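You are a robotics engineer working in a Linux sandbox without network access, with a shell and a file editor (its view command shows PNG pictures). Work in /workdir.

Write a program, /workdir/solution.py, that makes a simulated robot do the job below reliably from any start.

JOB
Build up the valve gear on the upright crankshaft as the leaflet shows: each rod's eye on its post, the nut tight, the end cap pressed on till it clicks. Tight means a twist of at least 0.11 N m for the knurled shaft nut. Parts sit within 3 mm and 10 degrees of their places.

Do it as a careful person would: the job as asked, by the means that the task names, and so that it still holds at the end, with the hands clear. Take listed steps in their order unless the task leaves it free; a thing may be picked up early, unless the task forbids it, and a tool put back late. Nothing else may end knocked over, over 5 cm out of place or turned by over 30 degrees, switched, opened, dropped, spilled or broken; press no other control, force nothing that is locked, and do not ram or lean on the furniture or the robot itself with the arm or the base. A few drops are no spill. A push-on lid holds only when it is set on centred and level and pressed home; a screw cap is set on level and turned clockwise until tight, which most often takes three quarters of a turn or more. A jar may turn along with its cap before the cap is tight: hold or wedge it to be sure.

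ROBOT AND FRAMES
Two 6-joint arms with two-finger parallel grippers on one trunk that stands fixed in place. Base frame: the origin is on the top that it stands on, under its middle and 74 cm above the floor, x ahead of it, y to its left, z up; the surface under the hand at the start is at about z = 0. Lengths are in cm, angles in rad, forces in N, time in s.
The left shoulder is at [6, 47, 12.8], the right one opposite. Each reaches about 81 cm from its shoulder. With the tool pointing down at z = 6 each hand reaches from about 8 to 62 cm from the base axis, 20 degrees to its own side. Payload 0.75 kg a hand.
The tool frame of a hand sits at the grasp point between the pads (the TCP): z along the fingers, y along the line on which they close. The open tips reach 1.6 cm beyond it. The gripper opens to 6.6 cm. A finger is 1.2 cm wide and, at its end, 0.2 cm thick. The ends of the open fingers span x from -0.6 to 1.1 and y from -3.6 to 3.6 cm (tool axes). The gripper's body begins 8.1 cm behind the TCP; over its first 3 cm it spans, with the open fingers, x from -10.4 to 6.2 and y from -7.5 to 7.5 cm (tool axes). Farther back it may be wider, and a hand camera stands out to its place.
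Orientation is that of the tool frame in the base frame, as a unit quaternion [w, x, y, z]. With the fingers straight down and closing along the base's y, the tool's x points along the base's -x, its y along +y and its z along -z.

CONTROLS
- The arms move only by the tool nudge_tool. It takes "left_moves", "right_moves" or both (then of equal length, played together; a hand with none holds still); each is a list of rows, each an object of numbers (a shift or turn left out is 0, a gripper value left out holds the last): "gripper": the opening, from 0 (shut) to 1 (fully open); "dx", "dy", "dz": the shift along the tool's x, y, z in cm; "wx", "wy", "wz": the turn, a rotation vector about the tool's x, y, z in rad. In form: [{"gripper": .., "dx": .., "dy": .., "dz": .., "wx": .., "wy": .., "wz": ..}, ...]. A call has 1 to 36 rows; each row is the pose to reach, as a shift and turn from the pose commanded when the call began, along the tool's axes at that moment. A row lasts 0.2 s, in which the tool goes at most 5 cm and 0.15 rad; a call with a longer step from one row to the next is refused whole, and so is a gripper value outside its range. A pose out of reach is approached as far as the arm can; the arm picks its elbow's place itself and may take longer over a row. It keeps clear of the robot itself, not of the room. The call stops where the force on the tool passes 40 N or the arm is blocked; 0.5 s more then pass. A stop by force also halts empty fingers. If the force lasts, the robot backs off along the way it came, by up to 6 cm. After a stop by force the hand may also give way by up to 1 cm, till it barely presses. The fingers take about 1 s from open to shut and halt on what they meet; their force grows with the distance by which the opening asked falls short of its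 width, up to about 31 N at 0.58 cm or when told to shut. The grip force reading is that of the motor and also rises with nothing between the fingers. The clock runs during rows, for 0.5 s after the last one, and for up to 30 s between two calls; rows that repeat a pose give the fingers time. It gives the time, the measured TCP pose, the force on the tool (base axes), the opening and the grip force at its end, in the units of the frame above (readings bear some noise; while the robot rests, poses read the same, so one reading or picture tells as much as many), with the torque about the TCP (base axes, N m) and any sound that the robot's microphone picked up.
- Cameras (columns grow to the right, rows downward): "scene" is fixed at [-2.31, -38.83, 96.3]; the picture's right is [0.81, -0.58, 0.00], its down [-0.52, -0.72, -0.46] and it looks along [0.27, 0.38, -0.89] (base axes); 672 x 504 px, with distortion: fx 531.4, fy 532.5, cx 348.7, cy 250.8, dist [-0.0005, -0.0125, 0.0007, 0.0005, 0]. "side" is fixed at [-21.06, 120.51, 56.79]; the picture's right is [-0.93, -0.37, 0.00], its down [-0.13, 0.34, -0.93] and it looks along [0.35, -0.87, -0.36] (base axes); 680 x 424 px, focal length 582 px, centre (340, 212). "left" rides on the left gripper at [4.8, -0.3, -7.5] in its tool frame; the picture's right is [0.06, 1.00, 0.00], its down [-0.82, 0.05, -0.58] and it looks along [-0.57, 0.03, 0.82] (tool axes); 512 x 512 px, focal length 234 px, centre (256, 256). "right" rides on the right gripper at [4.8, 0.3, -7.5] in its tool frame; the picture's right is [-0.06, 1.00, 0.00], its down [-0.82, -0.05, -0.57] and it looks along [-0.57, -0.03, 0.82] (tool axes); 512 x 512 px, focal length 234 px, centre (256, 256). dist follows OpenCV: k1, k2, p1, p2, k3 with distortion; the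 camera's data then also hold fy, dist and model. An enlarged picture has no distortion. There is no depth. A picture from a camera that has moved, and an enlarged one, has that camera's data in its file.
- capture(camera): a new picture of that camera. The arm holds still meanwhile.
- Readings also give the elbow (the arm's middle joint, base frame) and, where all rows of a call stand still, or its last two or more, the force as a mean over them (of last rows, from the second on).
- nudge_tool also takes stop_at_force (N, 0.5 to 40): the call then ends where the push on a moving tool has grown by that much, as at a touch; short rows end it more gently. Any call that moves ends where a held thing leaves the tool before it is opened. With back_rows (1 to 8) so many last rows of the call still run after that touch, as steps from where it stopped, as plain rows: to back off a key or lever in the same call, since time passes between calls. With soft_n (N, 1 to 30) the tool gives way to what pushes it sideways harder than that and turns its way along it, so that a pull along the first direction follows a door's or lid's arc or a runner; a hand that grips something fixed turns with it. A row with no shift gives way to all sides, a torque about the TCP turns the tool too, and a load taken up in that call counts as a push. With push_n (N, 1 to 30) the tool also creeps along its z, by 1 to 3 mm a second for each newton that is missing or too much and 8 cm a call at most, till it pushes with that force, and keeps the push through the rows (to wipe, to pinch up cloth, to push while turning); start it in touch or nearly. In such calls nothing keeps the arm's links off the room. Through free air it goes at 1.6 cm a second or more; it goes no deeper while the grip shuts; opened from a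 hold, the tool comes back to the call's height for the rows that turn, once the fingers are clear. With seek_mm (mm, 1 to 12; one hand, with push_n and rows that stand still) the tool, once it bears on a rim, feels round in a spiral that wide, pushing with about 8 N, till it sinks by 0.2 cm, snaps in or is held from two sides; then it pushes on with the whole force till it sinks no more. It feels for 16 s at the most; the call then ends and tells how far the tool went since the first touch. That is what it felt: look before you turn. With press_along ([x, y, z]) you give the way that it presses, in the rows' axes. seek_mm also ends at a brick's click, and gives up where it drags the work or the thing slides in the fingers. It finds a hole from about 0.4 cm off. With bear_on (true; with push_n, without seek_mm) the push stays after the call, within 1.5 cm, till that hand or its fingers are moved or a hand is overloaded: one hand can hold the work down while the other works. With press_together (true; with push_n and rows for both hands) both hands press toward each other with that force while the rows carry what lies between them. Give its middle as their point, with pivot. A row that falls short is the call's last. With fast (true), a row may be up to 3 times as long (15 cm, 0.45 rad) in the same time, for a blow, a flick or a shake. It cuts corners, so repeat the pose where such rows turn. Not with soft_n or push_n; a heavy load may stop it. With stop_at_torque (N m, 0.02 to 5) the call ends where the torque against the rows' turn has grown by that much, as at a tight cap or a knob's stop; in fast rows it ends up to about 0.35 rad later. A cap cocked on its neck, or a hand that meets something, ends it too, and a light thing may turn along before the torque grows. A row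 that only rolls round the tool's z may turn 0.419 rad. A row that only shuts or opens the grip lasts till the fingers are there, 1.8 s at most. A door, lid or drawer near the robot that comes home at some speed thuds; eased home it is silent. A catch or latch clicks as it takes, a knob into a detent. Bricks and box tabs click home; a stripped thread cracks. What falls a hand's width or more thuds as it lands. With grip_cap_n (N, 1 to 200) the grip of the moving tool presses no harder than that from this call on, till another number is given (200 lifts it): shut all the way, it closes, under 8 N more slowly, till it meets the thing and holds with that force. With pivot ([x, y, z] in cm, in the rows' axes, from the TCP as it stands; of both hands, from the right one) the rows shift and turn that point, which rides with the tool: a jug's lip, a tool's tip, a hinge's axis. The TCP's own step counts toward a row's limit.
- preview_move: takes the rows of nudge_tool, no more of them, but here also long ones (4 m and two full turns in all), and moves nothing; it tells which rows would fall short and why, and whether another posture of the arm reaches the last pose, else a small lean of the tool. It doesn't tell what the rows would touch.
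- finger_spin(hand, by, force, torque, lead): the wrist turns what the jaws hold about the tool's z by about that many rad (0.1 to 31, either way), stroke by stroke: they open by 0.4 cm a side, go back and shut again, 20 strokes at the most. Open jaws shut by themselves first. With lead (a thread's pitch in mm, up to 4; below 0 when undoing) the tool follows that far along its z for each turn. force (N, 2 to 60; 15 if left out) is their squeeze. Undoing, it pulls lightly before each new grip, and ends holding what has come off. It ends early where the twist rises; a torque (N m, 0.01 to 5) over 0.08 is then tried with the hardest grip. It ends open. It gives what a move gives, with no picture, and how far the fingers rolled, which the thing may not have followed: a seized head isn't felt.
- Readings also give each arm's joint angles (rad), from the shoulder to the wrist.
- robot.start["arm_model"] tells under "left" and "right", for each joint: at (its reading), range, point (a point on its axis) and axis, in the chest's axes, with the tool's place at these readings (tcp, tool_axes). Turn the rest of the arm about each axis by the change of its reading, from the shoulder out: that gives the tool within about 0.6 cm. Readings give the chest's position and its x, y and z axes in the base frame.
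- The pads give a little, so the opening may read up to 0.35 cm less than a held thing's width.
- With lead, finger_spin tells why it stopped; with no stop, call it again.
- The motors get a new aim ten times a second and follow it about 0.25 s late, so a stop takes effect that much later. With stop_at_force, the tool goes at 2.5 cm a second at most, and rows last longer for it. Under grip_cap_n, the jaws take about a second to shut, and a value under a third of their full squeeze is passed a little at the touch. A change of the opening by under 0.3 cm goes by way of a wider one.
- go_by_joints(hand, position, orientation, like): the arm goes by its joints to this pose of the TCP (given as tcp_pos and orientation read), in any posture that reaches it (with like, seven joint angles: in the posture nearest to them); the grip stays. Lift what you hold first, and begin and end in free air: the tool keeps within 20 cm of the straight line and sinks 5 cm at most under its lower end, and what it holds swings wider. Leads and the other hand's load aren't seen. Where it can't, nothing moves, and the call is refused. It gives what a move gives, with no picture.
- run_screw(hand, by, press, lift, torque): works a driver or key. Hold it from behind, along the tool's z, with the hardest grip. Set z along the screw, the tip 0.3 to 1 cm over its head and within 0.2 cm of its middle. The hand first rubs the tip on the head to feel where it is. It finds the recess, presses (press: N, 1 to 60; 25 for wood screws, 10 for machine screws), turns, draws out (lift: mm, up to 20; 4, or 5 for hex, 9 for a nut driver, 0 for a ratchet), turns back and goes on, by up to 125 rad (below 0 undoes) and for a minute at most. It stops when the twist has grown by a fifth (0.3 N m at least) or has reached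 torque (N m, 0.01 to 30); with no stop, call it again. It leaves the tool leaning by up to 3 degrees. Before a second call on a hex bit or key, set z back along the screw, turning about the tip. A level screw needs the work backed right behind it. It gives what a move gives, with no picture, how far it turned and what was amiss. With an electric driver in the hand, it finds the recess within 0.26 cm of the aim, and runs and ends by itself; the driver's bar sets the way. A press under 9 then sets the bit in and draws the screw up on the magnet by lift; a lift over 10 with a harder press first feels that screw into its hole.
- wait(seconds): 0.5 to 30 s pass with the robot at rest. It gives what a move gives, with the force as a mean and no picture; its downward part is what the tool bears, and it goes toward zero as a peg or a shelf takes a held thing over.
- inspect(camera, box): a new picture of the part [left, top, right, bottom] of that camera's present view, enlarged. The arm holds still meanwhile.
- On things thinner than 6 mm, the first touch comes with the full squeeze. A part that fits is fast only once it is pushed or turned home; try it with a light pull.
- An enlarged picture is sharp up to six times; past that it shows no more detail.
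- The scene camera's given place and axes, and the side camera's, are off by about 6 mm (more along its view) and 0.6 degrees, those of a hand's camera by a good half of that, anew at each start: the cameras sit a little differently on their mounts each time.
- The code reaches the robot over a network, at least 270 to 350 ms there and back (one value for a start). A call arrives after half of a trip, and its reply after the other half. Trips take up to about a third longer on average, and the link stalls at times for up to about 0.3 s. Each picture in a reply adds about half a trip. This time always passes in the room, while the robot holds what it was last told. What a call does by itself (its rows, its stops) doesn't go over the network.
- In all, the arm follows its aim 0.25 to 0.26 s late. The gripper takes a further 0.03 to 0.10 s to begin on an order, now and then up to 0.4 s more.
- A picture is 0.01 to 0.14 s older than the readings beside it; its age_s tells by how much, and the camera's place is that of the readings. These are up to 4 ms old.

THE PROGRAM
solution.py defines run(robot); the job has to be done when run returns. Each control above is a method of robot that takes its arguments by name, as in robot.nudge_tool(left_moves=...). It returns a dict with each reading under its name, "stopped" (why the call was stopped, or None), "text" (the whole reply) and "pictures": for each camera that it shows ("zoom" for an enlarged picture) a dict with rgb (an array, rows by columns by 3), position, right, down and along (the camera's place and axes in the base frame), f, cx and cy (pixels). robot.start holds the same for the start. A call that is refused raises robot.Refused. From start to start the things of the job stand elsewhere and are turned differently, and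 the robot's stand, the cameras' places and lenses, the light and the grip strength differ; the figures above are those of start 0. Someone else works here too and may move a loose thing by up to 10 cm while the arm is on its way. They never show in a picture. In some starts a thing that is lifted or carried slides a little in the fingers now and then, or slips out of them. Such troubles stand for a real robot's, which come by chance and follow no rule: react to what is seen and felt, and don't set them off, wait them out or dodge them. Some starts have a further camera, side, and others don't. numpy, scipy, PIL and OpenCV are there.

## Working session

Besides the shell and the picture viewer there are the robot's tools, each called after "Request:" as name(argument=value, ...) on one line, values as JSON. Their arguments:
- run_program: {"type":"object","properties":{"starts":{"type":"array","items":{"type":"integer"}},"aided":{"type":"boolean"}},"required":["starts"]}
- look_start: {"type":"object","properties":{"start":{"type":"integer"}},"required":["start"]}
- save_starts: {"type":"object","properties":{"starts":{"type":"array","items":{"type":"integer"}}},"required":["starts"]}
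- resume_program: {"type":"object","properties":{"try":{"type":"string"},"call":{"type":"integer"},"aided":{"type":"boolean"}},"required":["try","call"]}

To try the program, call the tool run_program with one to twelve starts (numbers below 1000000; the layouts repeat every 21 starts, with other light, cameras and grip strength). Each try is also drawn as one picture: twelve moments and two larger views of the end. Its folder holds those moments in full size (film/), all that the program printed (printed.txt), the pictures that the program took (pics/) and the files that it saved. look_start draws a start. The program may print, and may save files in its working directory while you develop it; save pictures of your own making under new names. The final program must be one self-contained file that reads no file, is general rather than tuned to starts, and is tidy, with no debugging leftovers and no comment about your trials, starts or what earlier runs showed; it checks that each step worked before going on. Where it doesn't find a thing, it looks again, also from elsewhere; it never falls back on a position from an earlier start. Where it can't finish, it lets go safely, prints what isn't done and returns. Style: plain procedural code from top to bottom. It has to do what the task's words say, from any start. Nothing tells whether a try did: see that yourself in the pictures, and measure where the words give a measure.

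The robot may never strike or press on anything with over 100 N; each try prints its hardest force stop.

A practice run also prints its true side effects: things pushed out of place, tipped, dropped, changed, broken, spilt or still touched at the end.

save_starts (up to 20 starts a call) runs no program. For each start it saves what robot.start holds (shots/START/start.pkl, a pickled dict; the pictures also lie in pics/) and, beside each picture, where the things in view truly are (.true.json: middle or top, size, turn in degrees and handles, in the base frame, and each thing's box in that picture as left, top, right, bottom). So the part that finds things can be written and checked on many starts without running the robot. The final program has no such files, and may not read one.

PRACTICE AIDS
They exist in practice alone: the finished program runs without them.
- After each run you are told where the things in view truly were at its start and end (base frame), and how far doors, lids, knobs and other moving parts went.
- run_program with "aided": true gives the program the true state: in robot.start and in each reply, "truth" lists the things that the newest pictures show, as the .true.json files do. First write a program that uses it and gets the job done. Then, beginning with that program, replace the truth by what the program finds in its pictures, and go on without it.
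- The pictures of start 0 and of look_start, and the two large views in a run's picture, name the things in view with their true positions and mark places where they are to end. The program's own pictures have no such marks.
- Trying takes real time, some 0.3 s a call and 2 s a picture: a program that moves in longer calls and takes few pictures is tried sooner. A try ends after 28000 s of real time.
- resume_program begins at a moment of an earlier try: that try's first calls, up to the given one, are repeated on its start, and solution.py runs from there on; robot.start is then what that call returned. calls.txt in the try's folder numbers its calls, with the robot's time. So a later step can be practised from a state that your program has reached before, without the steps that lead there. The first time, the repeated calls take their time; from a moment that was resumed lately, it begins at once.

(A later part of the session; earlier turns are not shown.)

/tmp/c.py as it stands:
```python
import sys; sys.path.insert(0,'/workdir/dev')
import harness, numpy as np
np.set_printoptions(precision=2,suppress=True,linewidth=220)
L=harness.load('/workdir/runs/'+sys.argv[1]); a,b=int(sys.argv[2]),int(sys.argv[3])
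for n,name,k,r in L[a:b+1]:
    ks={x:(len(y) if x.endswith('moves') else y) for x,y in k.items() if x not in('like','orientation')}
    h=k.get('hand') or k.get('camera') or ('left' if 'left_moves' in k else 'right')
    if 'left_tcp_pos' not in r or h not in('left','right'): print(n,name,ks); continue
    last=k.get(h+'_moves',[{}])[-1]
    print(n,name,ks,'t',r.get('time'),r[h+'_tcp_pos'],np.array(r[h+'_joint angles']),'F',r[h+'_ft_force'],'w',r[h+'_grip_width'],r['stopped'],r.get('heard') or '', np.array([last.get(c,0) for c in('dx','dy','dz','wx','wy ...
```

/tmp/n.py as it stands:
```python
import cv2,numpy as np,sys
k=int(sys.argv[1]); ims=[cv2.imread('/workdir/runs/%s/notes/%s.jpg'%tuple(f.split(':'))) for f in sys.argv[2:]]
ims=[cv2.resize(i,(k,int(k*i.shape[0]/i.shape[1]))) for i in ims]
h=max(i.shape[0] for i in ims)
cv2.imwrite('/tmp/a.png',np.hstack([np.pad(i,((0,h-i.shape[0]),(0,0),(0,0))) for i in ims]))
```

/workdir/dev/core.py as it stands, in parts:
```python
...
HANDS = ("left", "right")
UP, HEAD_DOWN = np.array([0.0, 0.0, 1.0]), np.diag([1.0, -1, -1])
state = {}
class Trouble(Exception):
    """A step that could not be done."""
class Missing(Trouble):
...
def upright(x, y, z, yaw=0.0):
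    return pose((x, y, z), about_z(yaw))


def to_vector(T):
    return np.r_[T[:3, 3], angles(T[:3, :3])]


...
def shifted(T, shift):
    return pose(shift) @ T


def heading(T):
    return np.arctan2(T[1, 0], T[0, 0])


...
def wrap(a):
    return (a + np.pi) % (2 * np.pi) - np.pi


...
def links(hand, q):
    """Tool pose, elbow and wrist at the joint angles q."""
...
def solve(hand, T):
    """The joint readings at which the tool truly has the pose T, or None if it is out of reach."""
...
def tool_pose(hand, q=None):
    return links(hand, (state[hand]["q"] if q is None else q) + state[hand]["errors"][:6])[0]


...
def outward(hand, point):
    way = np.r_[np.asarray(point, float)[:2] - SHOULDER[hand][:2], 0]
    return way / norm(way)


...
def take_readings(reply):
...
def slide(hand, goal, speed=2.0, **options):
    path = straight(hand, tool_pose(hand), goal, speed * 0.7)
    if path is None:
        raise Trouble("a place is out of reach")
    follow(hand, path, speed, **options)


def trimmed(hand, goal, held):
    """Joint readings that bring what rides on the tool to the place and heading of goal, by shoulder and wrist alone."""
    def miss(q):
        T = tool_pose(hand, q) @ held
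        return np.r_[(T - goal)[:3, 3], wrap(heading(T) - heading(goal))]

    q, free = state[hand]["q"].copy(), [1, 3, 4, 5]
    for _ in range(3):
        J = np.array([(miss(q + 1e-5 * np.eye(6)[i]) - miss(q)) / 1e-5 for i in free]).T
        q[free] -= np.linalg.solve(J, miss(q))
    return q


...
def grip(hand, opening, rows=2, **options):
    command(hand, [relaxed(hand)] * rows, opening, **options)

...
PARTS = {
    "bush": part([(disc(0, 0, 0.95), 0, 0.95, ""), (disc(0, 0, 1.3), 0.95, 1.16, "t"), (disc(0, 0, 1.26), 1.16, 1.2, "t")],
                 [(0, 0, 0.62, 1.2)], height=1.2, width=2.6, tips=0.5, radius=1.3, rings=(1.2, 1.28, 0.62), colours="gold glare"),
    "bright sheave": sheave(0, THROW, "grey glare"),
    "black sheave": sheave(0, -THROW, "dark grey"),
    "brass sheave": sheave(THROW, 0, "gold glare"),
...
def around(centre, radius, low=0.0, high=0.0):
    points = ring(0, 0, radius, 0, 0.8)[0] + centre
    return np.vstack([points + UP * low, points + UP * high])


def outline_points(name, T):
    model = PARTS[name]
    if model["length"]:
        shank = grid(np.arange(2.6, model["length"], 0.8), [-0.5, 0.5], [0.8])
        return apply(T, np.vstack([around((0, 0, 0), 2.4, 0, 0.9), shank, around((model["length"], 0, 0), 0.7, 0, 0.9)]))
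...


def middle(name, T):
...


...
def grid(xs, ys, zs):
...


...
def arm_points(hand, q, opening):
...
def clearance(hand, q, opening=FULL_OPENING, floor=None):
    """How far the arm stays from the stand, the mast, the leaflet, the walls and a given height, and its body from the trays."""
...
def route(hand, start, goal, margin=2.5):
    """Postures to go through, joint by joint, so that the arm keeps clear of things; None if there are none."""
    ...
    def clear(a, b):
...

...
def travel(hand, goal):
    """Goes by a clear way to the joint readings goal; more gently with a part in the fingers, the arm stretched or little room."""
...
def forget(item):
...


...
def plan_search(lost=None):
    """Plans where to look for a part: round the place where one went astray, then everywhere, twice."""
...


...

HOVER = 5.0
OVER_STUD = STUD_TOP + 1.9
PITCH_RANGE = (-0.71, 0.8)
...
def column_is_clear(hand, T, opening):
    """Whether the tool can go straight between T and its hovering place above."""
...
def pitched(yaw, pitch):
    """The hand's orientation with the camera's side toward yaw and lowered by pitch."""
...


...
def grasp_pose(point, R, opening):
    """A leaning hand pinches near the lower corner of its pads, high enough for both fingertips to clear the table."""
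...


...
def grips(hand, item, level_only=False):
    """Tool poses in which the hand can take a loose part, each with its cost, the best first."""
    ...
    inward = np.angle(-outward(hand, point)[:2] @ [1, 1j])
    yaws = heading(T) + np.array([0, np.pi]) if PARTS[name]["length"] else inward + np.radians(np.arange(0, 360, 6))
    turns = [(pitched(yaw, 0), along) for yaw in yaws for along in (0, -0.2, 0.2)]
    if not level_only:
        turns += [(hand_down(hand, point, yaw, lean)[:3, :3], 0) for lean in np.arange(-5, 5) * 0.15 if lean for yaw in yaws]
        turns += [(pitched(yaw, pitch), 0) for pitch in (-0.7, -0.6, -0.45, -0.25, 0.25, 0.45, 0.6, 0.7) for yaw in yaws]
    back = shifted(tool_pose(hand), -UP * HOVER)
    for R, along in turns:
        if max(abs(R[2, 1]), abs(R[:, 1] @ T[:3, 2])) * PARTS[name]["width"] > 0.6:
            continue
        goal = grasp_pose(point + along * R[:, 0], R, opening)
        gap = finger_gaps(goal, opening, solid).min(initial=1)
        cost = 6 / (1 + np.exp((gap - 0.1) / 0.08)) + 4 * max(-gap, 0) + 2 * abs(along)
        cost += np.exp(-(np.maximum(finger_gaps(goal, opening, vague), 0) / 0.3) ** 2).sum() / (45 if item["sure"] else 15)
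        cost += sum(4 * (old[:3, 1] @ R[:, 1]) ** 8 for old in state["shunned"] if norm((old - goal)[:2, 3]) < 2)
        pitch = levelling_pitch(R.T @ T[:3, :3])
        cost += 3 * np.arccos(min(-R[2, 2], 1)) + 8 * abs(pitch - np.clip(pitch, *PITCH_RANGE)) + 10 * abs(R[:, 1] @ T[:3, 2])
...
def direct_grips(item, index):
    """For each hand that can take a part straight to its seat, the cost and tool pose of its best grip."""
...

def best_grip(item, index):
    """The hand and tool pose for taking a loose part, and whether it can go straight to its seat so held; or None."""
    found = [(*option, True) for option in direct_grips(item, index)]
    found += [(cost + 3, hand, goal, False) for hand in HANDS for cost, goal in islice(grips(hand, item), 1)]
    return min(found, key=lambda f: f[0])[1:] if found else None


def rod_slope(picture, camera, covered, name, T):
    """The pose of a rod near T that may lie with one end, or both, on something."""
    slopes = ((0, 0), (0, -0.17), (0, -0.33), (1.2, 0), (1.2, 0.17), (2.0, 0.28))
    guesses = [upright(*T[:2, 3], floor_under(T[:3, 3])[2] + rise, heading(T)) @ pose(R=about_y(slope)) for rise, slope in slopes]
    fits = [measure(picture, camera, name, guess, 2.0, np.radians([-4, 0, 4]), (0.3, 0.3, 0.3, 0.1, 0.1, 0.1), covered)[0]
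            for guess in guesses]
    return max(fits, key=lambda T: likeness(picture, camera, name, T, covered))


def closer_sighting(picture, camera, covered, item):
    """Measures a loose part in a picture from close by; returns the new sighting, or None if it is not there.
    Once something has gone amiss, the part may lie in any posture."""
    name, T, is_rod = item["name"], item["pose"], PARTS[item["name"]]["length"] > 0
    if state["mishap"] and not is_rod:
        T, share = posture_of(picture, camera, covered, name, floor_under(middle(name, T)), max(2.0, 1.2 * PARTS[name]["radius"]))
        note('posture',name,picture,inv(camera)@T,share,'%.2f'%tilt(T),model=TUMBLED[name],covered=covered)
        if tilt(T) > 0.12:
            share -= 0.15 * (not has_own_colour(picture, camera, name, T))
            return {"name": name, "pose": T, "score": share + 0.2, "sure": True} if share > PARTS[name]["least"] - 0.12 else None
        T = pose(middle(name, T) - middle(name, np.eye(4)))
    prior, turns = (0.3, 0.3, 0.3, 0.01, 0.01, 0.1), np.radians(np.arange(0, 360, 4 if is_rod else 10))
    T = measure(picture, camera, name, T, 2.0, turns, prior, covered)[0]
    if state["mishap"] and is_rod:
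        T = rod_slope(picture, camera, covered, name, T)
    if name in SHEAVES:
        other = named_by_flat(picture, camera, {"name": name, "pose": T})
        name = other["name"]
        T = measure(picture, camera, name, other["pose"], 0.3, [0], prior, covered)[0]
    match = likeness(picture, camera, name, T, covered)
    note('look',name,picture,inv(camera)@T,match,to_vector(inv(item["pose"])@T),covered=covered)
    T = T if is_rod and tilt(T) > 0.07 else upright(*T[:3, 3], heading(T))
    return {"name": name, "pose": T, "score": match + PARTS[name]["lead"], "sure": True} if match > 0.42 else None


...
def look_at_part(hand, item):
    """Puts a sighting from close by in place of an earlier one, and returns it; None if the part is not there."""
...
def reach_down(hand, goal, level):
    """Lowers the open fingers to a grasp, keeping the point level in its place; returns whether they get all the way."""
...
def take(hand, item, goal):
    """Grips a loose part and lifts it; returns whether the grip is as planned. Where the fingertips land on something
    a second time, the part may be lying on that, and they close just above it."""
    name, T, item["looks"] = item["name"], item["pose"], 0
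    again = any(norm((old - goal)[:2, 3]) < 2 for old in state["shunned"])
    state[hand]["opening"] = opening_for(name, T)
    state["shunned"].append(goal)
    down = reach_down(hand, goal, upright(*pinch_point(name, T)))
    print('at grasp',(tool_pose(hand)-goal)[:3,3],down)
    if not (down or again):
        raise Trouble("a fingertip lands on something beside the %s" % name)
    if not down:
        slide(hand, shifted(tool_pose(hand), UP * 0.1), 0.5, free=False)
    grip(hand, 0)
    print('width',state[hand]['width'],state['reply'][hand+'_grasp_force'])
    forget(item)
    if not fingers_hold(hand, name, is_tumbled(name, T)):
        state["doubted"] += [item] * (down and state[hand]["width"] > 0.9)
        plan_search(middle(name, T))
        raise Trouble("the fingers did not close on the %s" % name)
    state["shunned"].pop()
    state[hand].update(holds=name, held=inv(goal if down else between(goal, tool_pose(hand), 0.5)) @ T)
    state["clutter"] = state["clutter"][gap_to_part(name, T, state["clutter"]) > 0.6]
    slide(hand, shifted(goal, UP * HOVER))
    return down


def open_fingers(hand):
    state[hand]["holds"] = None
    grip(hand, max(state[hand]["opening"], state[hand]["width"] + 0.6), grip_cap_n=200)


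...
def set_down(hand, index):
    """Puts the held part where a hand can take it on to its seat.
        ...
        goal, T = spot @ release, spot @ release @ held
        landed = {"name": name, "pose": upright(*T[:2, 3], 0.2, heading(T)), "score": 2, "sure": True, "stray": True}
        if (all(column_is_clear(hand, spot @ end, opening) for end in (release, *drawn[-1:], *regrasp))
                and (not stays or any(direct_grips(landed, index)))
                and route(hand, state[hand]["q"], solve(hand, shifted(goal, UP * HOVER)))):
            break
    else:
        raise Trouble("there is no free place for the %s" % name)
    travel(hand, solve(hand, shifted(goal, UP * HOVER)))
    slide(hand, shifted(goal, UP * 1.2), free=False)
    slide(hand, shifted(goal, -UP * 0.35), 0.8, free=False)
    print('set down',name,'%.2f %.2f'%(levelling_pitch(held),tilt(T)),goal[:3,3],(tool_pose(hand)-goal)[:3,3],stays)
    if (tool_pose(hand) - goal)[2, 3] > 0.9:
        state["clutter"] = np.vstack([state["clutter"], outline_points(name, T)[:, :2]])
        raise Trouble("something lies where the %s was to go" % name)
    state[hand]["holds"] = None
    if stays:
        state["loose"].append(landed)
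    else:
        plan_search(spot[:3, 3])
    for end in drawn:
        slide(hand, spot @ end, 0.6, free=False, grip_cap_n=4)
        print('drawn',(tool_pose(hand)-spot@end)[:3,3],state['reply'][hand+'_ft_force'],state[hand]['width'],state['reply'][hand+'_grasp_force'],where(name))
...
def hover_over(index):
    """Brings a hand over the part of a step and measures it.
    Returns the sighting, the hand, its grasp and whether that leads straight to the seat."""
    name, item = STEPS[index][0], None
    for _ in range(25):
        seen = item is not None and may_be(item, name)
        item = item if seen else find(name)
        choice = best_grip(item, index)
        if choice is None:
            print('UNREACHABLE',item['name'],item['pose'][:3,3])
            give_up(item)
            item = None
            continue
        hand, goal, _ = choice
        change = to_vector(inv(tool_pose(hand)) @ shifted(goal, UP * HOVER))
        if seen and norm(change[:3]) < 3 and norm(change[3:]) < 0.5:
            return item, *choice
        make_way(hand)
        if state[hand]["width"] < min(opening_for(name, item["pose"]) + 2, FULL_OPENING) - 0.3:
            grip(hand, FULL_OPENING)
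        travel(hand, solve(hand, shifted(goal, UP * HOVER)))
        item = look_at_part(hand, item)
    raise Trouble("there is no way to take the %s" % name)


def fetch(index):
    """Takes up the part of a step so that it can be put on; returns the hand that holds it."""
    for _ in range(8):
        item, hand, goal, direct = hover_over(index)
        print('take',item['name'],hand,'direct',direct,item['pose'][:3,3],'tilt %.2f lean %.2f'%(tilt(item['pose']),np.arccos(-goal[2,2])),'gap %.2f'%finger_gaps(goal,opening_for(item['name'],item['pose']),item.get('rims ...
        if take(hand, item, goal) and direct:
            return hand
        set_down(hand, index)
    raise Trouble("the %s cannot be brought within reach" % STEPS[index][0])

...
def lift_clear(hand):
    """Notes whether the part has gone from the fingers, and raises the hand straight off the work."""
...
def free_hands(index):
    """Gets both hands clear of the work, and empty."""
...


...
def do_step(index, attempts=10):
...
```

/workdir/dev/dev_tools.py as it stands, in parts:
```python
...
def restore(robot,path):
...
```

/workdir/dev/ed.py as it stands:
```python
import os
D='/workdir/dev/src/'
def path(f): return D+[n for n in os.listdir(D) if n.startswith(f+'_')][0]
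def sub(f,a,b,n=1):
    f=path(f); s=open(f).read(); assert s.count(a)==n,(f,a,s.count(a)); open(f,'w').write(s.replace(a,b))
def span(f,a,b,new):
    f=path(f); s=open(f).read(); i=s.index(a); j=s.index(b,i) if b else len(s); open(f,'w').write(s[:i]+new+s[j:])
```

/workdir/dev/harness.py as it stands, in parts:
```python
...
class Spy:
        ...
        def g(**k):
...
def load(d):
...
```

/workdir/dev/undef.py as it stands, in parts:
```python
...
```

View /tmp/a.png

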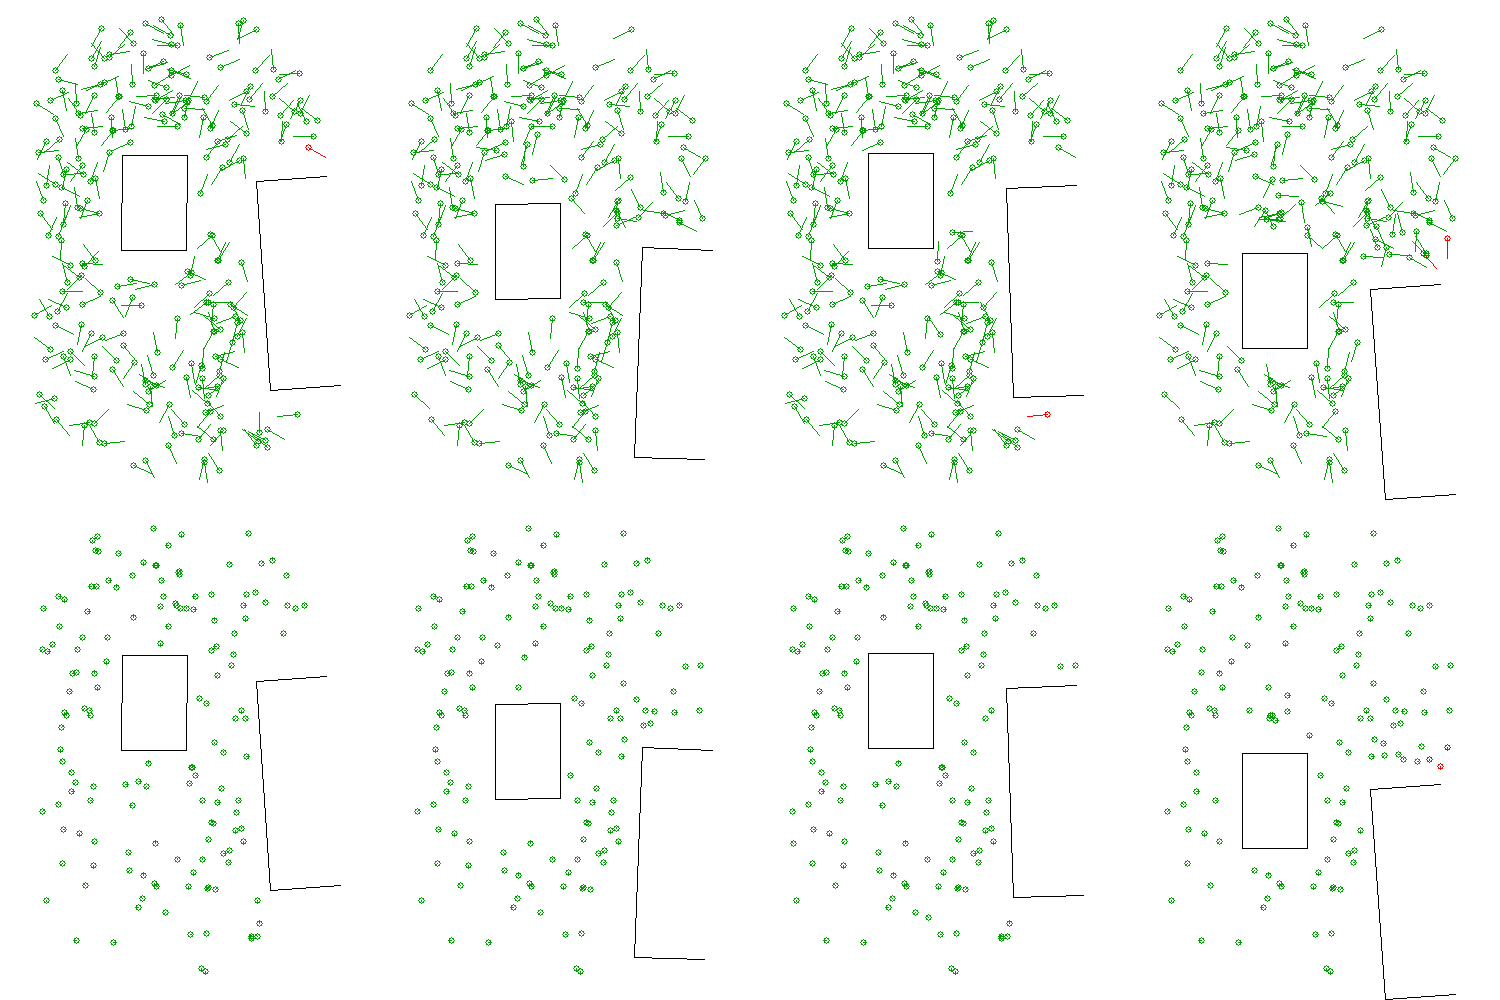

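```bash
cd /workdir; for d in runs/01[0-9]_* runs/02*; do [ -f $d/out.txt ] || continue; n=$(grep -c 'DONE' $d/out.txt); echo "$(basename $d) done=$n $(grep -E 'GONE .* (0\.[6-9]|1\.|2$)|width 0\.0|STAND MOVED|Not done' $d/out.txt | head -3 | cut -c1-70 | tr '\n' ';')"; done | cut -c1-230
```

```text
010_start0 done=0 
011_start0 done=0 
012_start0 done=1 
012_start10 done=0 
012_start12 done=5 
012_start14 done=4 
012_start18 done=10 
012_start4 done=1 
013_start18 done=0 
014_start0 done=0 
014_start10 done=0 
015_start10 done=0 
016_start1 done=13 
016_start2 done=13 [211] width 0.0 23.8;[222] width 0.0 23.5;[230] width 0.0 23.1;
016_start3 done=11 [1048] Not done, because the nut is not found: nut, cap.;
016_start5 done=13 [66] width 0.0 25.4;[286] STAND MOVED 0.812258085429791 [28.907  9.365  0.   ] 0.023297980;
016_start7 done=13 
016_start8 done=13 [63] width 0.0 26.3;
017_start11 done=0 [25] Not done, because the left hand's camera does not make out the st;
017_start12 done=0 [25] Not done, because the left hand's camera does not make out the st;
017_start13 done=0 [25] Not done, because the left hand's camera does not make out the st;
017_start15 done=0 [25] Not done, because the left hand's camera does not make out the st;
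017_start16 done=0 [25] Not done, because the left hand's camera does not make out the st;
017_start17 done=0 [25] Not done, because the left hand's camera does not make out the st;
017_start19 done=0 [25] Not done, because the left hand's camera does not make out the st;
017_start20 done=0 [25] Not done, because the left hand's camera does not make out the st;
017_start24 done=0 [25] Not done, because the left hand's camera does not make out the st;
017_start4 done=0 [25] Not done, because the left hand's camera does not make out the st;
017_start6 done=0 [25] Not done, because the left hand's camera does not make out the st;
017_start9 done=0 [25] Not done, because the left hand's camera does not make out the st;
019_start104 done=0 
019_start109 done=0 
020_start11 done=13 
020_start12 done=13 
020_start13 done=13 
020_start15 done=13 [65] width 0.0 22.9;
020_start16 done=13 
020_start17 done=13 [545] width 0.0 25.7;
020_start19 done=13 
020_start20 done=13 
020_start6 done=13 
020_start9 done=9 [702] Not done, because the flywheel is not found: flywheel, coupling,;
021_start210 done=3 [351] GONE black sheave [20.333 16.953  0.904] 0.6227767;[457] width 0.0 25.5;[470] GONE black sheave [14.44   1.735  0.888] 0.48173362;
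021_start22 done=13 [88] GONE bright sheave [15.4   24.707  0.618] 0.8381308660861484;[451] GONE flywheel [ 40.34  -40.306   0.764] 1.1402835198552124;[507] width 0.0 23.1;
022_start211 done=13 
022_start212 done=11 [271] GONE black sheave [28.395 20.396  0.759] 0.4762263278258835;[273] GONE black sheave [28.456 20.396  0.792] 0.2602525;[821] Not done, because the nut is not found within reach: nut, cap.;
022_start213 done=3 [2240] Not done, because the black sheave cannot be brought within rea;
022_start214 done=8 [546] Not done, because a fingertip lands on something beside the coll;
022_start215 done=4 [366] Not done, because a fingertip lands on something beside the bron;
022_start216 done=1 [661] Not done, because row 1 steps farther than a row can; nothing mo;
022_start217 done=13 
022_start301 done=3 [352] GONE black sheave [35.577  1.329  2.812] 0.1435409;[372] GONE black sheave [ 24.808 -27.541   1.823] 0.17859036;[402] Not done, because the black sheave is not found within reach: bl;
022_start302 done=1 [173] GONE bright sheave [25.427 -6.097  1.287] 0.14234161;[196] Not done, because the bright sheave is not found within reach: b;
022_start303 done=0 [160] Not done, because the bush is not found within reach: bush, brig;
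022_start304 done=3 [129] GONE bright sheave [18.   6.   0.8] 2;[329] GONE black sheave [22.439 39.991  1.348] 0.14009094;[365] GONE black sheave [22.141 52.231  0.892] 0.18279892;
022_start43 done=13 
023_start400 done=0 [81] GONE bright sheave [ 25.84  -11.21    1.677] 0.15564734;
023_start401 done=0 [182] GONE bright sheave [ 9.827 11.321  1.019] 0.6165073927863977;
023_start402 done=0 
023_start403 done=0 
024_start218 done=13 [263] GONE black sheave [54.789 20.647  0.519] 0.7572137870156437;
024_start219 done=12 [860] GONE cap [14.15  -1.377  0.97 ] 0.49372506880760486;[891] GONE cap [11.942  1.9    1.   ] 2;
024_start220 done=7 [556] Not done, because the green rod is not found within reach: green;
024_start221 done=10 [867] Not done, because the left arm was stopped: left hand out of rea;
024_start222 done=9 
024_start223 done=12 
024_start28 done=13 
024_start305 done=13 
024_start307 done=12 [66] width 0.0 18.5;
024_start31 done=13 
024_start35 done=13 
024_start39 done=4 [204] width 0.0 19.4;[285] Not done, because the bronze rod is not found within reach: bron;
```

```bash
cd /workdir; python3 - <<'E'
import sys; sys.path.insert(0,'dev')
import harness
L=harness.load('runs/024_start39')
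for n in range(196,211):
    _,name,k,r=L[n]
    t=r.get('truth') or []
    print(n,name,list(r.get('pictures',{})),r.get('heard'),[(x.get('middle'),x.get('turn')) for x in t if 'bronze' in str(x.get('name'))][:2] if isinstance(t,list) else type(t))
print(L[198][3]['truth'][0] if isinstance(L[198][3]['truth'],list) else L[198][3]['truth'].keys())
E
grep -h "take .* rod" runs/02[0-4]*/out.txt runs/016*/out.txt | awk '{for(i=1;i<=NF;i++) if($i=="lean") print $(i+1)}' | sort | uniq -c
for f in runs/02[0-4]*/out.txt runs/016*/out.txt; do grep -A7 -E "take .* rod.*lean 0\.(30|45|60|75)" $f | grep -E 'take|width|set down' | cut -c1-110 | paste -sd' ' | sed "s|^|$f |" ; done | grep take | cut -c1-420
```

```text
196 go_by_joints [] None [(None, None), (None, None)]
197 inspect ['zoom'] None [(None, None), (None, None)]
198 capture ['scene'] None [(None, None), (None, None)]
199 nudge_tool [] None [(None, None), (None, None)]
200 nudge_tool [] None [(None, None), (None, None)]
201 nudge_tool [] None [(None, None), (None, None)]
202 nudge_tool [] None [(None, None), (None, None)]
203 nudge_tool [] None [(None, None), (None, None)]
204 nudge_tool [] None [(None, None), (None, None)]
205 nudge_tool [] None [(None, None), (None, None)]
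206 nudge_tool [] None [(None, None), (None, None)]
207 nudge_tool [] None [(None, None), (None, None)]
208 go_by_joints [] None [(None, None), (None, None)]
209 nudge_tool [] None [(None, None), (None, None)]
210 inspect ['zoom'] None [(None, None), (None, None)]
{'name': 'bronze bearing bush', 'centre': [29.0, 9.5, 8.6], 'size': [2.6, 2.6, 1.2], 'yaw': 77.0, 'tilt': 0, 'foot_top_z': [8.0, 9.2]}
    146 0.00
      1 0.15
      2 0.25
      1 0.30
      5 0.45
      1 0.60
runs/020_start12/out.txt [286] take green rod left direct False [56.763 19.014 -0.024] lean 0.60 [291] width 0.84 26.3 [300] set down at [ 15.741 -10.863   0.683] 0.01307302872593018 [306] take green rod left direct True [ 16.578 -12.331   0.158] lean 0.00
runs/022_start212/out.txt [204] take bronze rod left direct False [25.917 19.691  1.326] tilt 0.00 lean 0.45 gap 1.00 [([43.2, 14.7, 0.5 [209] width 1.05 32.2 [215] set down bronze rod -0.45 0.01 [13.412 14.31   1.661] [-0.086 -0.183 -0.102] True [222] take bronze rod left direct True [16.531 12.236  0.039] tilt 0.00 lean 0.00 gap 1.00 [([43.2, 14.7, 0.5]
runs/024_start219/out.txt [152] take bronze rod left direct False [32.641 36.958  0.729] tilt 0.19 lean 0.30 gap 1.00 [([32.6, 34.0, 1.2 [158] width 1.03 32.9 [164] set down bronze rod 0.19 0.03 [13.843 -8.007  1.858] [-0.022 -0.158 -0.031] True [171] take bronze rod left direct True [16.965 -8.179 -0.023] tilt 0.00 lean 0.00 gap 1.00 [([13.9, -8.2, 0.5]
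runs/024_start220/out.txt [171] take bronze rod left direct False [21.114 -0.206  0.094] tilt 0.00 lean 0.45 gap 1.00 [([34.3, 14.9, 0.9 [175] width 1.02 22.3 [181] set down bronze rod 0.45 0.00 [13.978  2.272  2.027] [ 0.119 -0.121 -0.023] True [188] take bronze rod right direct True [14.228  4.881 -0.115] tilt 0.00 lean 0.00 gap 1.00 [([34.3, 14.9, 0.9 [318] take bronze rod right direct False [20.096 -3.901  1.047]
runs/024_start222/out.txt [735] take green rod left direct False [56.808 18.969 -0.001] tilt 0.00 lean 0.45 gap 1.00 [([54.1, 18.9, 0.5] [740] width 0.81 26.9 [748] set down green rod 0.45 0.00 [15.888  6.065  1.926] [-0.005 -0.343  0.214] False [756] take green rod left direct True [20.082  3.253  0.132] tilt 0.00 lean 0.00 gap 1.00 [([17.5, 4.4, 0.5], 
runs/024_start39/out.txt [198] take bronze rod left direct False [55.144 20.827  0.134] tilt 0.00 lean 0.45 gap 1.00 [([57.8, 21.7, 0.5 [204] width 0.0 19.4
```

```bash
cd /workdir; cat dev/dev_tools.py; cat dev/build.py; sed -n 203,206p runs/024_start39/calls.txt | cut -c1-200; cat > solution.py <<'E'
def run(robot):
    robot.capture(camera='left')
    r = robot.capture(camera='scene')
    print([(t['name'], t['centre'], t['yaw']) for t in r['truth'] if 'rod' in t['name']])
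E
```

```text
"""Development only: notes, overlays, checkpoints."""
import core, pickle, os, numpy as np, cv2, harness
from core import *
import dv
def note(kind,name,picture,T,score,extra='',model=None,covered=None):
    n=state['robot'].n-1
    print(kind,name,'%.2f'%score,extra)
    os.makedirs('notes',exist_ok=True)
    cv2.imwrite(f'notes/{n:04d}_{kind}.jpg',dv.label(dv.draw(picture,model or PARTS[name],T,0.08 if model is None else 0.15,covered),f'{n} {kind} {name} {score:.2f}'))
core.note=note
def save(tag,**more):
    d={k:v for k,v in state.items() if k not in('robot','reply')}
    pickle.dump((d,more),open(f'state_{tag}.pkl','wb')); print('CHECKPOINT',tag,'call',state['robot'].n-1,'t',state['reply']['time'])
def restore(robot,path):
    d,more=pickle.load(open(path,'rb')); state.clear(); state.update(d); state['robot']=robot; take_readings(robot.start); return more
TRUE={'bush':'bush','bright sheave':'bright','black sheave':'black ecc','brass sheave':'brass','bronze rod':'strap','green rod':'green','collar':'collar','flywheel':'flywheel','coupling':'coupling','nut':'nut','cap':'end cap'}
def true_pose(name,t):
    m=PARTS[name]; c=np.array([*t['centre'][:2],t['foot_top_z'][0]]); yaw=np.radians(t['yaw']+(0 if m['length'] else 90))
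    mid=np.r_[(m['length']-1.15)/2,0,0] if m['length'] else np.r_[m['centre'],0]
    return upright(*c,yaw)@pose(-mid)
def truth(name=None):
    ts=state['reply'].get('truth') or []
    return [(t['name'][:12],t['centre'],t.get('yaw'),t.get('tilt')) for t in ts if name is None or TRUE[name] in t['name']]
def note_survey(hand,view,target,items):
    p,cam,cov=view; n=state['robot'].n-1; os.makedirs('notes',exist_ok=True); im=p['rgb'][:,:,::-1].copy()
    for it in items:
        im=dv.draw(p,TUMBLED[it['name']] if tilt(it['pose'])>0 and it['name'] in TUMBLED else PARTS[it['name']],inv(cam)@it['pose'],0.25,cov,im=im); u=pixels(p,apply(inv(cam),middle(it['name'],it['pose'])))
        cv2.putText(im,'%s %.2f'%(it['name'],it['score']),(int(u[0])-40,int(u[1])-22),0,.5,(255,0,255),1,cv2.LINE_AA)
    cv2.imwrite(f'notes/{n:04d}_survey.jpg',dv.label(im,f'{n} {hand} {target[:2].round()}'))
    with open('surveys.pkl','ab') as f: pickle.dump(dict(n=n,hand=hand,pic={k:a for k,a in p.items() if isinstance(k,str)},cam=cam,target=target,q=state[hand]['q'],width=state[hand]['width'],built=state['built'],truth=state['robot'].latest.get('truth')),f)
core.note_survey=note_survey
core.save=save
def kind(t):
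    for n,k in TRUE.items():
        if k in t['name'] and 'size' in t and t['size'][0]<11 and 'tray' not in t['name']: return n
def where(name):
    if 'truth' not in state['robot'].start: return ''
    return [(t['centre'],t.get('yaw'),t.get('tilt')) for c in ('scene',) for t in state['robot'].capture(camera=c)['truth'] if kind(t)==name]
core.where=where
def resume(robot,path):
    restore(robot,path)
    def ready(): pass
    try:
        for index in range(state['built'],len(STEPS)):
            save('step%d'%index); do_step(index); state['built']+=1; print('DONE',index,STEPS[index][0])
    except Trouble as e:
        print('Not done',e); let_go()
    for h in HANDS: park(h)
def dispatch(robot):
    import experiments
    start=int(os.getcwd().rsplit('start',1)[1])
    experiments.PLAN.get(start,core.run)(robot)
"""Joins the source pieces into dev/core.py and dev/clean.py; 'clean' or 'dev' as argument also writes solution.py."""
import glob,os,re,sys
d=os.path.dirname(os.path.abspath(__file__))
src=''.join(open(f).read() for f in sorted(glob.glob(d+'/src/*.py'))).rstrip()+'\n'
open(d+'/core.py','w').write(src)
lines=[l for l in src.split('\n') if not re.match(r"\s*(print\('|note\(|note_survey\(|save\()",l)]
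clean='\n'.join(lines).replace('.Refused as refusal:','.Refused:')
open(d+'/clean.py','w').write(clean)
if 'clean' in sys.argv: open(d+'/../solution.py','w').write(clean)
if 'dev' in sys.argv: open(d+'/../solution.py','w').write("""import sys; sys.path.insert(0,'/workdir/dev')
import core, harness, dev_tools
def run(robot): harness.wrap(dev_tools.dispatch,robot)
""")
203 410.4 s nudge_tool
204 411.7 s nudge_tool
205 413.5 s nudge_tool
206 415.6 s nudge_tool
```

Request:
resume_program(try="024_start39", call=203, aided=true)

```text
start 39: the program ran to its end; ended at 412 s after 2 calls; force stops 0; side effects: none; picture: runs/025_start39/film.png
truly, at the start (base frame, cm): bronze bearing bush middle [43.0, 18.5, 0.6], turned -178.0 degrees; bright eccentric sheave middle [43.5, 3.5, 0.6], turned -157.0 degrees; bronze strap rod middle [57.8, 21.7, 0.5], turned 10.0 degrees; black eccentric sheave middle [46.4, 10.3, 0.6], turned -54.0 degrees; bronze strap rod middle [26.7, 38.9, 0.9], turned -58.0 degrees; flanged steel collar middle [42.7, -24.7, 1.0], turned 26.0 degrees; brass pump sheave middle [19.4, 2.8, 0.6], turned 78.0 degrees; green pump rod middle [39.5, 38.2, 0.9], turned -94.0 degrees; flanged steel collar middle [33.1, -16.9, 1.0], turned -118.0 degrees; solid flywheel middle [36.7, -36.5, 0.7], turned -105.0 degrees; black drive coupling middle [32.4, -26.4, 0.9], turned 16.0 degrees; knurled shaft nut middle [18.1, -25.9, 0.6], turned -76.0 degrees; domed end cap middle [47.0, -1.4, 0.8], turned -42.0 degrees; crankshaft stand middle [30.5, 9.5, 9.8], turned -90.0 degrees; shallow grey tray middle [35.0, -16.5, 0.7], turned -90.0 degrees; shallow red tray middle [32.3, 34.8, 0.7], turned -94.0 degrees
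truly, at the end (base frame, cm): bronze strap rod middle [65.3, 19.2, 0.5], turned 7.0 degrees; black eccentric sheave middle [29.0, 9.1, 11.0], turned -90.0 degrees; bronze strap rod middle [29.0, 13.0, 9.9], turned 90.0 degrees; flanged steel collar middle [42.7, -24.7, 1.0], turned 26.0 degrees; green pump rod middle [39.5, 38.2, 0.9], turned -94.0 degrees; flanged steel collar middle [33.1, -16.9, 1.0], turned -118.0 degrees; solid flywheel middle [36.7, -36.5, 0.7], turned -105.0 degrees; black drive coupling middle [32.4, -26.4, 0.9], turned 16.0 degrees; knurled shaft nut middle [18.1, -25.9, 0.6], turned -76.0 degrees; domed end cap middle [47.0, -1.4, 0.8], turned -42.0 degrees; yellow duster middle [56.2, 42.5, 1.9], its own corners [[65.4, 48.7, 1.5], [64.6, 38.0, 0.3], [45.4, 36.5, 0.5], [60.3, 52.5, 1.5]], 30% lying open; shallow red tray middle [32.3, 34.8, 0.7], turned -94.0 degrees; valve gear leaflet middle [61.8, -6.5, 13.3], turned -87.0 degrees; crankshaft stand middle [30.5, 9.5, 9.8], turned -90.0 degrees; shallow grey tray middle [35.0, -16.5, 0.7], turned -90.0 degrees; blue sock middle [40.0, 57.0, 0.3], its own corners (two of the hem, then the upper outer ends) [[21.9, 61.3, 0.6], [39.3, 48.5, 0.2], [59.4, 58.4, 0.3], [55.6, 65.0, 0.6]], the middle of its top edge [37.2, 58.1, 0.2], 100% lying open
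[('bronze strap rod', [65.3, 19.2, 0.5], 7.0), ('bronze strap rod', [29.0, 13.0, 9.9], 90.0), ('green pump rod', [39.5, 38.2, 0.9], -94.0)]
```

```bash
cd /workdir; cp -r dev/src dev/src_024; python3 - <<'E'
import sys; sys.path.insert(0,'dev')
from ed import *
sub('h','''        if max(abs(R[2, 1]), abs(R[:, 1] @ T[:3, 2])) * PARTS[name]["width"] > 0.6:''','''        if max(abs(R[2, 1]), abs(R[:, 1] @ T[:3, 2])) > min(0.6 / PARTS[name]["width"], 0.42):''')
span('h','def best_grip(','def rod_slope(','''def hooks(hand, item):
    """Tool poses that put the shut fingertips into a rod's ring, each with its cost."""
    for yaw, pitch, _ in grid(np.radians(np.arange(0, 360, 10)), [0, 0.25, -0.25, 0.5, -0.5, 0.7, -0.7], [0]):
        R = pitched(yaw, pitch)
        goal = grasp_pose(item["pose"][:3, 3] + UP * 0.2 + 0.6 * R[:, 2] * (1 - UP), R, 0)
        if column_is_clear(hand, goal, 0) and column_is_clear(hand, dragged(hand, goal), 0):
            yield abs(pitch) - 0.3 * min(clearance(hand, solve(hand, goal)), 2.5), goal


def dragged(hand, T):
    return shifted(T, -DRAG * outward(hand, T[:3, 3]))


def best_grip(item, index):
    """The hand and tool pose for a loose part, and what they do with it: "put on", "set down" or "drag". Or None."""
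    found = [(*option, "put on") for option in direct_grips(item, index)]
    found += [(cost + 3, hand, goal, "set down") for hand in HANDS for cost, goal in islice(grips(hand, item), 1)]
    if not found and PARTS[item["name"]]["length"]:
        found = [(cost, hand, goal, "drag") for hand in HANDS for cost, goal in hooks(hand, item)]
    return min(found, key=lambda f: f[0])[1:] if found else None


''')
sub('h','HOVER = 5.0\n','HOVER, DRAG = 5.0, 6.5\n')
sub('h','''def open_fingers(hand):''','''def drag(hand, item, goal):
    """Hooks a rod that no grip reaches by its ring, and draws it nearer."""
    forget(item)
    plan_search(middle(item["name"], dragged(hand, item["pose"])))
    state[hand]["opening"] = 0
    grip(hand, 0)
    if reach_down(hand, goal, upright(*item["pose"][:3, 3])):
        slide(hand, dragged(hand, goal), 1.0, free=False)
    slide(hand, shifted(tool_pose(hand), UP * HOVER))


def open_fingers(hand):''')
sub('h','''    Returns the sighting, the hand, its grasp and whether that leads straight to the seat."""''','''    Returns the sighting, the hand, its grasp and what that is good for."""''')
sub('h','''        travel(hand, solve(hand, shifted(goal, UP * HOVER)))
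        item = look_at_part(hand, item)''','''        state["shunned"].append(goal)
        travel(hand, solve(hand, shifted(goal, UP * HOVER)))
        state["shunned"].pop()
        item = look_at_part(hand, item)''')
sub('h','''        item, hand, goal, direct = hover_over(index)''','''        item, hand, goal, purpose = hover_over(index)''')
sub('h',"""hand,'direct',direct,""","""hand,purpose,""")
sub('h','''        if take(hand, item, goal) and direct:
            return hand
        set_down(hand, index)''','''        if purpose == "drag":
            drag(hand, item, goal)
        elif take(hand, item, goal) and purpose == "put on":
            return hand
        else:
            set_down(hand, index)''')
sub('h','''    travel(hand, solve(hand, shifted(goal, UP * HOVER)))
    slide(hand, shifted(goal, UP * 1.2), free=False)''','''    state["clutter"] = np.vstack([state["clutter"], around(spot[:3, 3], 1.5)[:, :2]])
    travel(hand, solve(hand, shifted(goal, UP * HOVER)))
    slide(hand, shifted(goal, UP * 1.2), free=False)''')
sub('h','''        state["clutter"] = np.vstack([state["clutter"], outline_points(name, T)[:, :2]])
        raise Trouble("something lies''','''        raise Trouble("something lies''')
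sub('h','''            return {"name": name, "pose": T, "score": share + 0.2, "sure": True} if share > PARTS[name]["least"] - 0.12 else None''',
'''            as_before = norm(middle(name, T) - middle(name, item["pose"])) < 1.2 and abs(T[:3, 2] @ item["pose"][:3, 2]) > 0.96
            least = 0.18 if as_before else PARTS[name]["least"] - 0.12
            return {"name": name, "pose": T, "score": share + 0.2, "sure": True} if share > least else None''')
sub('k','''    for _ in range(3):
        try:
            return free_hands(state["built"])''','''    for _ in range(6):
        try:
            return free_hands(state["built"])''')
E
python3 dev/build.py; cat > /tmp/r2.py <<'E'
import sys; sys.path.insert(0,'/workdir/dev')
from dv import *
import harness, core, dev_tools
core.note=lambda *a,**k:0
run='/workdir/runs/024_start39'
d,_=pickle.load(open(run+'/state_step4.pkl','rb')); state.clear(); state.update(d)
L=harness.load(run); take_readings(L[210][3])
T=upright(62.6,18.45,0.1,np.radians(7)); it=dict(name='bronze rod',pose=T,sure=True,score=1)
t0=time.time(); h,g,u=best_grip(it,4); print(h,to_vector(g),u,np.arccos(-g[2,2]),heading(g),clearance(h,solve(h,g)),time.time()-t0,route(h,state[h]['q'],solve(h,shifted(g,UP*HOVER))))
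it['pose']=dragged(h,T); h,g,u=best_grip(it,4); print(h,u,g[2])
run='/workdir/runs/024_start221'
d,_=pickle.load(open(run+'/state_step10.pkl','rb')); state.clear(); state.update(d)
L=harness.load(run); take_readings(L[832][3]); q=state['left']['q']
P=arm_points('left',q,3); r=np.hypot(P[:,0]-6,P[:,1]-47); i=np.argsort(r)[:40:4]; print(np.c_[r[i],P[i,2]].round(1).tolist(), clearance('left',q,3))
print(tool_pose('left').round(2), links('left',q)[1:])
E
python3 /tmp/r2.py
```

```text
Traceback (most recent call last):
  File "/tmp/r2.py", line 7, in <module>
    L=harness.load(run); take_readings(L[210][3])
                         ~~~~~~~~~~~~~^^^^^^^^^^^
  File "/workdir/dev/core.py", line 160, in take_readings
    w, x, y, z = reply[hand + "_orientation"]
                 ~~~~~^^^^^^^^^^^^^^^^^^^^^^^
KeyError: 'left_orientation'
```

```bash
cd /workdir; sed -i 's/L\[210\]/L[209]/' /tmp/r2.py; python3 /tmp/r2.py
```

```text
left [62.526 18.868  1.737  2.122 -1.78   0.542] drag 0.4999999999999999 -1.396263401595464 1.3930554770569237 0.1862635612487793 [array([ 0.302,  0.607,  0.668, -0.004,  1.745,  0.593]), array([0.323, 0.961, 0.637, 0.446, 1.348, 2.009])]
left set down [-0.25  -0.157 -0.955  1.971]
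[[2.5, 39.8], [9.0, 31.0], [10.6, 28.8], [11.4, 10.6], [12.0, 9.1], [12.2, 26.6], [12.8, 7.2], [13.1, 11.3], [13.5, 7.8], [13.8, 24.4]] 2.637273654648123
[[-0.7  -0.    0.71  9.07]
 [-0.01  1.   -0.01 29.88]
 [-0.71 -0.01 -0.7   5.13]
 [ 0.    0.    0.    1.  ]] (array([ 4.585, 44.843, 43.285]), array([-5.188, 29.941, 19.152]))
```

```bash
cd /workdir; cat > solution.py <<'E'
import sys; sys.path.insert(0,'/workdir/dev')
import core, harness, dev_tools
from core import *
def go(robot):
    dev_tools.restore(robot,'/workdir/runs/024_start39/state_step4.pkl')
    state['left']['adrift']=True; lift_clear('left')
    do_step(4); print('DONE')
def run(robot): harness.wrap(go,robot)
E
python3 dev/undef.py
```

```text
undefined {'save', 'note_survey', 'note'} unused {'run', '_'}
```

Request:
resume_program(try="024_start39", call=203)

```text
start 39: the program ran to its end; ended at 619 s after 95 calls; force stops 0; side effects: none; picture: runs/026_start39/film.png
truly, at the start (base frame, cm): bronze bearing bush middle [43.0, 18.5, 0.6], turned -178.0 degrees; bright eccentric sheave middle [43.5, 3.5, 0.6], turned -157.0 degrees; bronze strap rod middle [57.8, 21.7, 0.5], turned 10.0 degrees; black eccentric sheave middle [46.4, 10.3, 0.6], turned -54.0 degrees; bronze strap rod middle [26.7, 38.9, 0.9], turned -58.0 degrees; flanged steel collar middle [42.7, -24.7, 1.0], turned 26.0 degrees; brass pump sheave middle [19.4, 2.8, 0.6], turned 78.0 degrees; green pump rod middle [39.5, 38.2, 0.9], turned -94.0 degrees; flanged steel collar middle [33.1, -16.9, 1.0], turned -118.0 degrees; solid flywheel middle [36.7, -36.5, 0.7], turned -105.0 degrees; black drive coupling middle [32.4, -26.4, 0.9], turned 16.0 degrees; knurled shaft nut middle [18.1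, -25.9, 0.6], turned -76.0 degrees; domed end cap middle [47.0, -1.4, 0.8], turned -42.0 degrees; crankshaft stand middle [30.5, 9.5, 9.8], turned -90.0 degrees; shallow grey tray middle [35.0, -16.5, 0.7], turned -90.0 degrees; shallow red tray middle [32.3, 34.8, 0.7], turned -94.0 degrees
truly, at the end (base frame, cm): bronze strap rod middle [60.1, 21.7, 0.5], turned 7.0 degrees; bronze strap rod middle [29.0, 13.0, 9.9], turned 90.0 degrees; flanged steel collar middle [42.7, -24.7, 1.0], turned 26.0 degrees; green pump rod middle [39.5, 38.2, 0.9], turned -94.0 degrees; flanged steel collar middle [33.1, -16.9, 1.0], turned -118.0 degrees; solid flywheel middle [36.7, -36.5, 0.7], turned -105.0 degrees; black drive coupling middle [32.4, -26.4, 0.9], turned 16.0 degrees; knurled shaft nut middle [18.1, -25.9, 0.6], turned -76.0 degrees; yellow duster middle [56.2, 42.5, 1.9], its own corners [[65.4, 48.7, 1.5], [64.6, 38.0, 0.3], [45.4, 36.5, 0.5], [60.3, 52.5, 1.5]], 30% lying open; blue sock middle [40.0, 57.0, 0.3], its own corners (two of the hem, then the upper outer ends) [[21.9, 61.3, 0.6], [39.3, 48.5, 0.2], [59.4, 58.4, 0.3], [55.6, 65.0, 0.6]], the middle of its top edge [37.2, 58.1, 0.2], 100% lying open; shallow red tray middle [32.3, 34.8, 0.7], turned -94.0 degrees; shallow grey tray middle [35.0, -16.5, 0.7], turned -90.0 degrees; blue sock middle [40.0, 68.7, 0.3], its own corners (two of the hem, then the upper outer ends) [[21.9, 73.0, 0.6], [39.3, 60.2, 0.2], [59.4, 70.1, 0.3], [55.6, 76.7, 0.6]], the middle of its top edge [37.2, 69.8, 0.2], 100% lying open; valve gear leaflet middle [61.8, -6.5, 13.3], turned -87.0 degrees; crankshaft stand middle [30.5, 9.5, 9.8], turned -90.0 degrees
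CRASH File "/workdir/dev/core.py", line 1748, in hover_over
    item = item if seen else find(name)
                             ~~~~^^^^^^
  File "/workdir/dev/core.py", line 1378, in find
    raise Missing("the %s is not found within reach" % name)
core.Missing: the bronze rod is not found within reach
wall 254 cpu 68
```

```bash
cd /workdir; grep -v hunch runs/026_start39/out.txt | cut -c1-200 | head -30; ls runs/026_start39/notes | head -12 | tr '\n' ' '; python3 /tmp/c.py 026_start39 8 24 | cut -c1-200
```

```text
[6] look bronze rod 0.34 [ 6.965 -3.703 -0.101 -0.01   0.004  2.204]
[6] GONE bronze rod [58.22  21.377  0.579] 0.6837571536411892
[12] look bronze rod 0.63 [ 0.191 -0.047 -0.081 -0.02  -0.035 -0.002]
[12] take bronze rod left drag [62.815 18.43   0.067] tilt 0.00 lean 0.50 gap 1.00 
[95] TROUBLE the bronze rod is not found within reach
[95] Traceback (most recent call last):
  File "/workdir/dev/harness.py", line 28, in wrap
    try: fn(spy)
         ~~^^^^^
  File "solution.py", line 7, in go
    do_step(4); print('DONE')
    ~~~~~~~^^^
  File "/workdir/dev/core.py", line 2120, in do_step
    return try_step(index)
  File "/workdir/dev/core.py", line 2100, in try_step
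    hand = fetch(index)
  File "/workdir/dev/core.py", line 1772, in fetch
    item, hand, goal, purpose = hover_over(index)
                                ~~~~~~~~~~^^^^^^^
  File "/workdir/dev/core.py", line 1748, in hover_over
    item = item if seen else find(name)
                             ~~~~^^^^^^
  File "/workdir/dev/core.py", line 1378, in find
    raise Missing("the %s is not found within reach" % name)
core.Missing: the bronze rod is not found within reach

0006_look.jpg 0009_survey.jpg 0012_look.jpg 0021_survey.jpg 0023_survey.jpg 0025_survey.jpg 0027_survey.jpg 0029_survey.jpg 0032_survey.jpg 0034_survey.jpg 0036_survey.jpg 0038_survey.jpg 8 nudge_tool {'left_moves': 7} t 424.5 [54.54, 23.98, 24.47] [ 0.44  0.63  0.    0.59  0.    1.77 -0.  ] F [0.1, 0.5, -4.6] w 6.6 None  
9 inspect {'camera': 'left', 'box': [107.28626661573543, 0.0, 400.6042260720979, 293.3179594563625]}
10 nudge_tool {'left_moves': 7} t 429.8 [54.65, 30.53, 14.56] [ 0.33  0.56  0.    1.03 -0.01  1.54  0.47] F [13.9, -4.7, 2.2] w 6.6 None  
11 nudge_tool {'left_moves': 15} t 433.6 [62.09, 19.3, 6.81] [0.32 0.96 0.   0.63 0.45 1.35 2.  ] F [-11.4, 3.1, 1.2] w 6.6 None  
12 inspect {'camera': 'left', 'box': [117.81086100313904, 137.0670329595328, 295.70426075375866, 314.9604327101525]}
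13 nudge_tool {'left_moves': 2} t 437.0 [62.2, 19.34, 6.75] [0.32 0.96 0.   0.64 0.45 1.34 2.01] F [10.5, -3.6, 0.6] w 0.61 None  
14 nudge_tool {'left_moves': 5} t 439.0 [62.24, 19.27, 3.15] [0.32 0.99 0.   0.69 0.46 1.27 1.97] F [1.7, 0.3, 2.6] w 0.0 None  
15 nudge_tool {'left_moves': 4} t 440.7 [62.31, 19.28, 2.35] [0.32 1.   0.   0.7  0.46 1.25 1.96] F [1.3, -0.9, 2.1] w 0.0 None  
16 nudge_tool {'left_moves': 4} t 442.4 [62.34, 19.29, 1.61] [0.32 1.02 0.   0.7  0.46 1.24 1.95] F [0.7, -1.0, 2.2] w 0.0 None  
17 nudge_tool {'left_moves': 13} t 445.9 [56.51, 21.99, 1.45] [0.31 0.73 0.   1.26 0.53 1.01 1.79] F [11.7, -3.9, -2.0] w 0.0 None  
18 nudge_tool {'left_moves': 6} t 448.0 [56.38, 22.18, 6.09] [0.31 0.66 0.   1.21 0.49 1.11 1.85] F [0.7, -0.6, -5.1] w 0.0 None  
19 nudge_tool {'left_moves': 2} t 449.2 [56.38, 22.22, 6.12] [0.31 0.66 0.   1.21 0.49 1.11 1.85] F [-3.1, 0.2, -1.8] w 5.79 None  
20 nudge_tool {'left_moves': 15} t 453.4 [56.03, 24.84, 23.51] [0.42 0.71 0.   0.47 0.   1.82 0.79] F [-1.8, 1.5, -4.5] w 6.6 None  
21 inspect {'camera': 'left', 'box': [108.41326544757868, 0.0, 405.7152263333882, 297.30196088580954]}
22 nudge_tool {'left_moves': 7} t 458.9 [60.33, 33.86, 23.16] [ 0.24  0.48  0.    0.91 -0.    1.38 -0.01] F [14.4, -4.2, 5.9] w 6.6 None  
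23 inspect {'camera': 'left', 'box': [108.09428746854257, 0.0, 392.3830503381323, 284.28876286958973]}
24 nudge_tool {'left_moves': 6} t 462.9 [51.42, 31.18, 25.52] [ 0.34  0.52  0.    0.72 -0.01  1.92 -0.01] F [-12.0, 3.5, -5.9] w 6.6 None  
```

```bash
cd /workdir; python3 /tmp/n.py 400 026_start39:0009_survey 026_start39:0012_look 026_start39:0021_survey 026_start39:0027_survey
```

```text
(no output)
```

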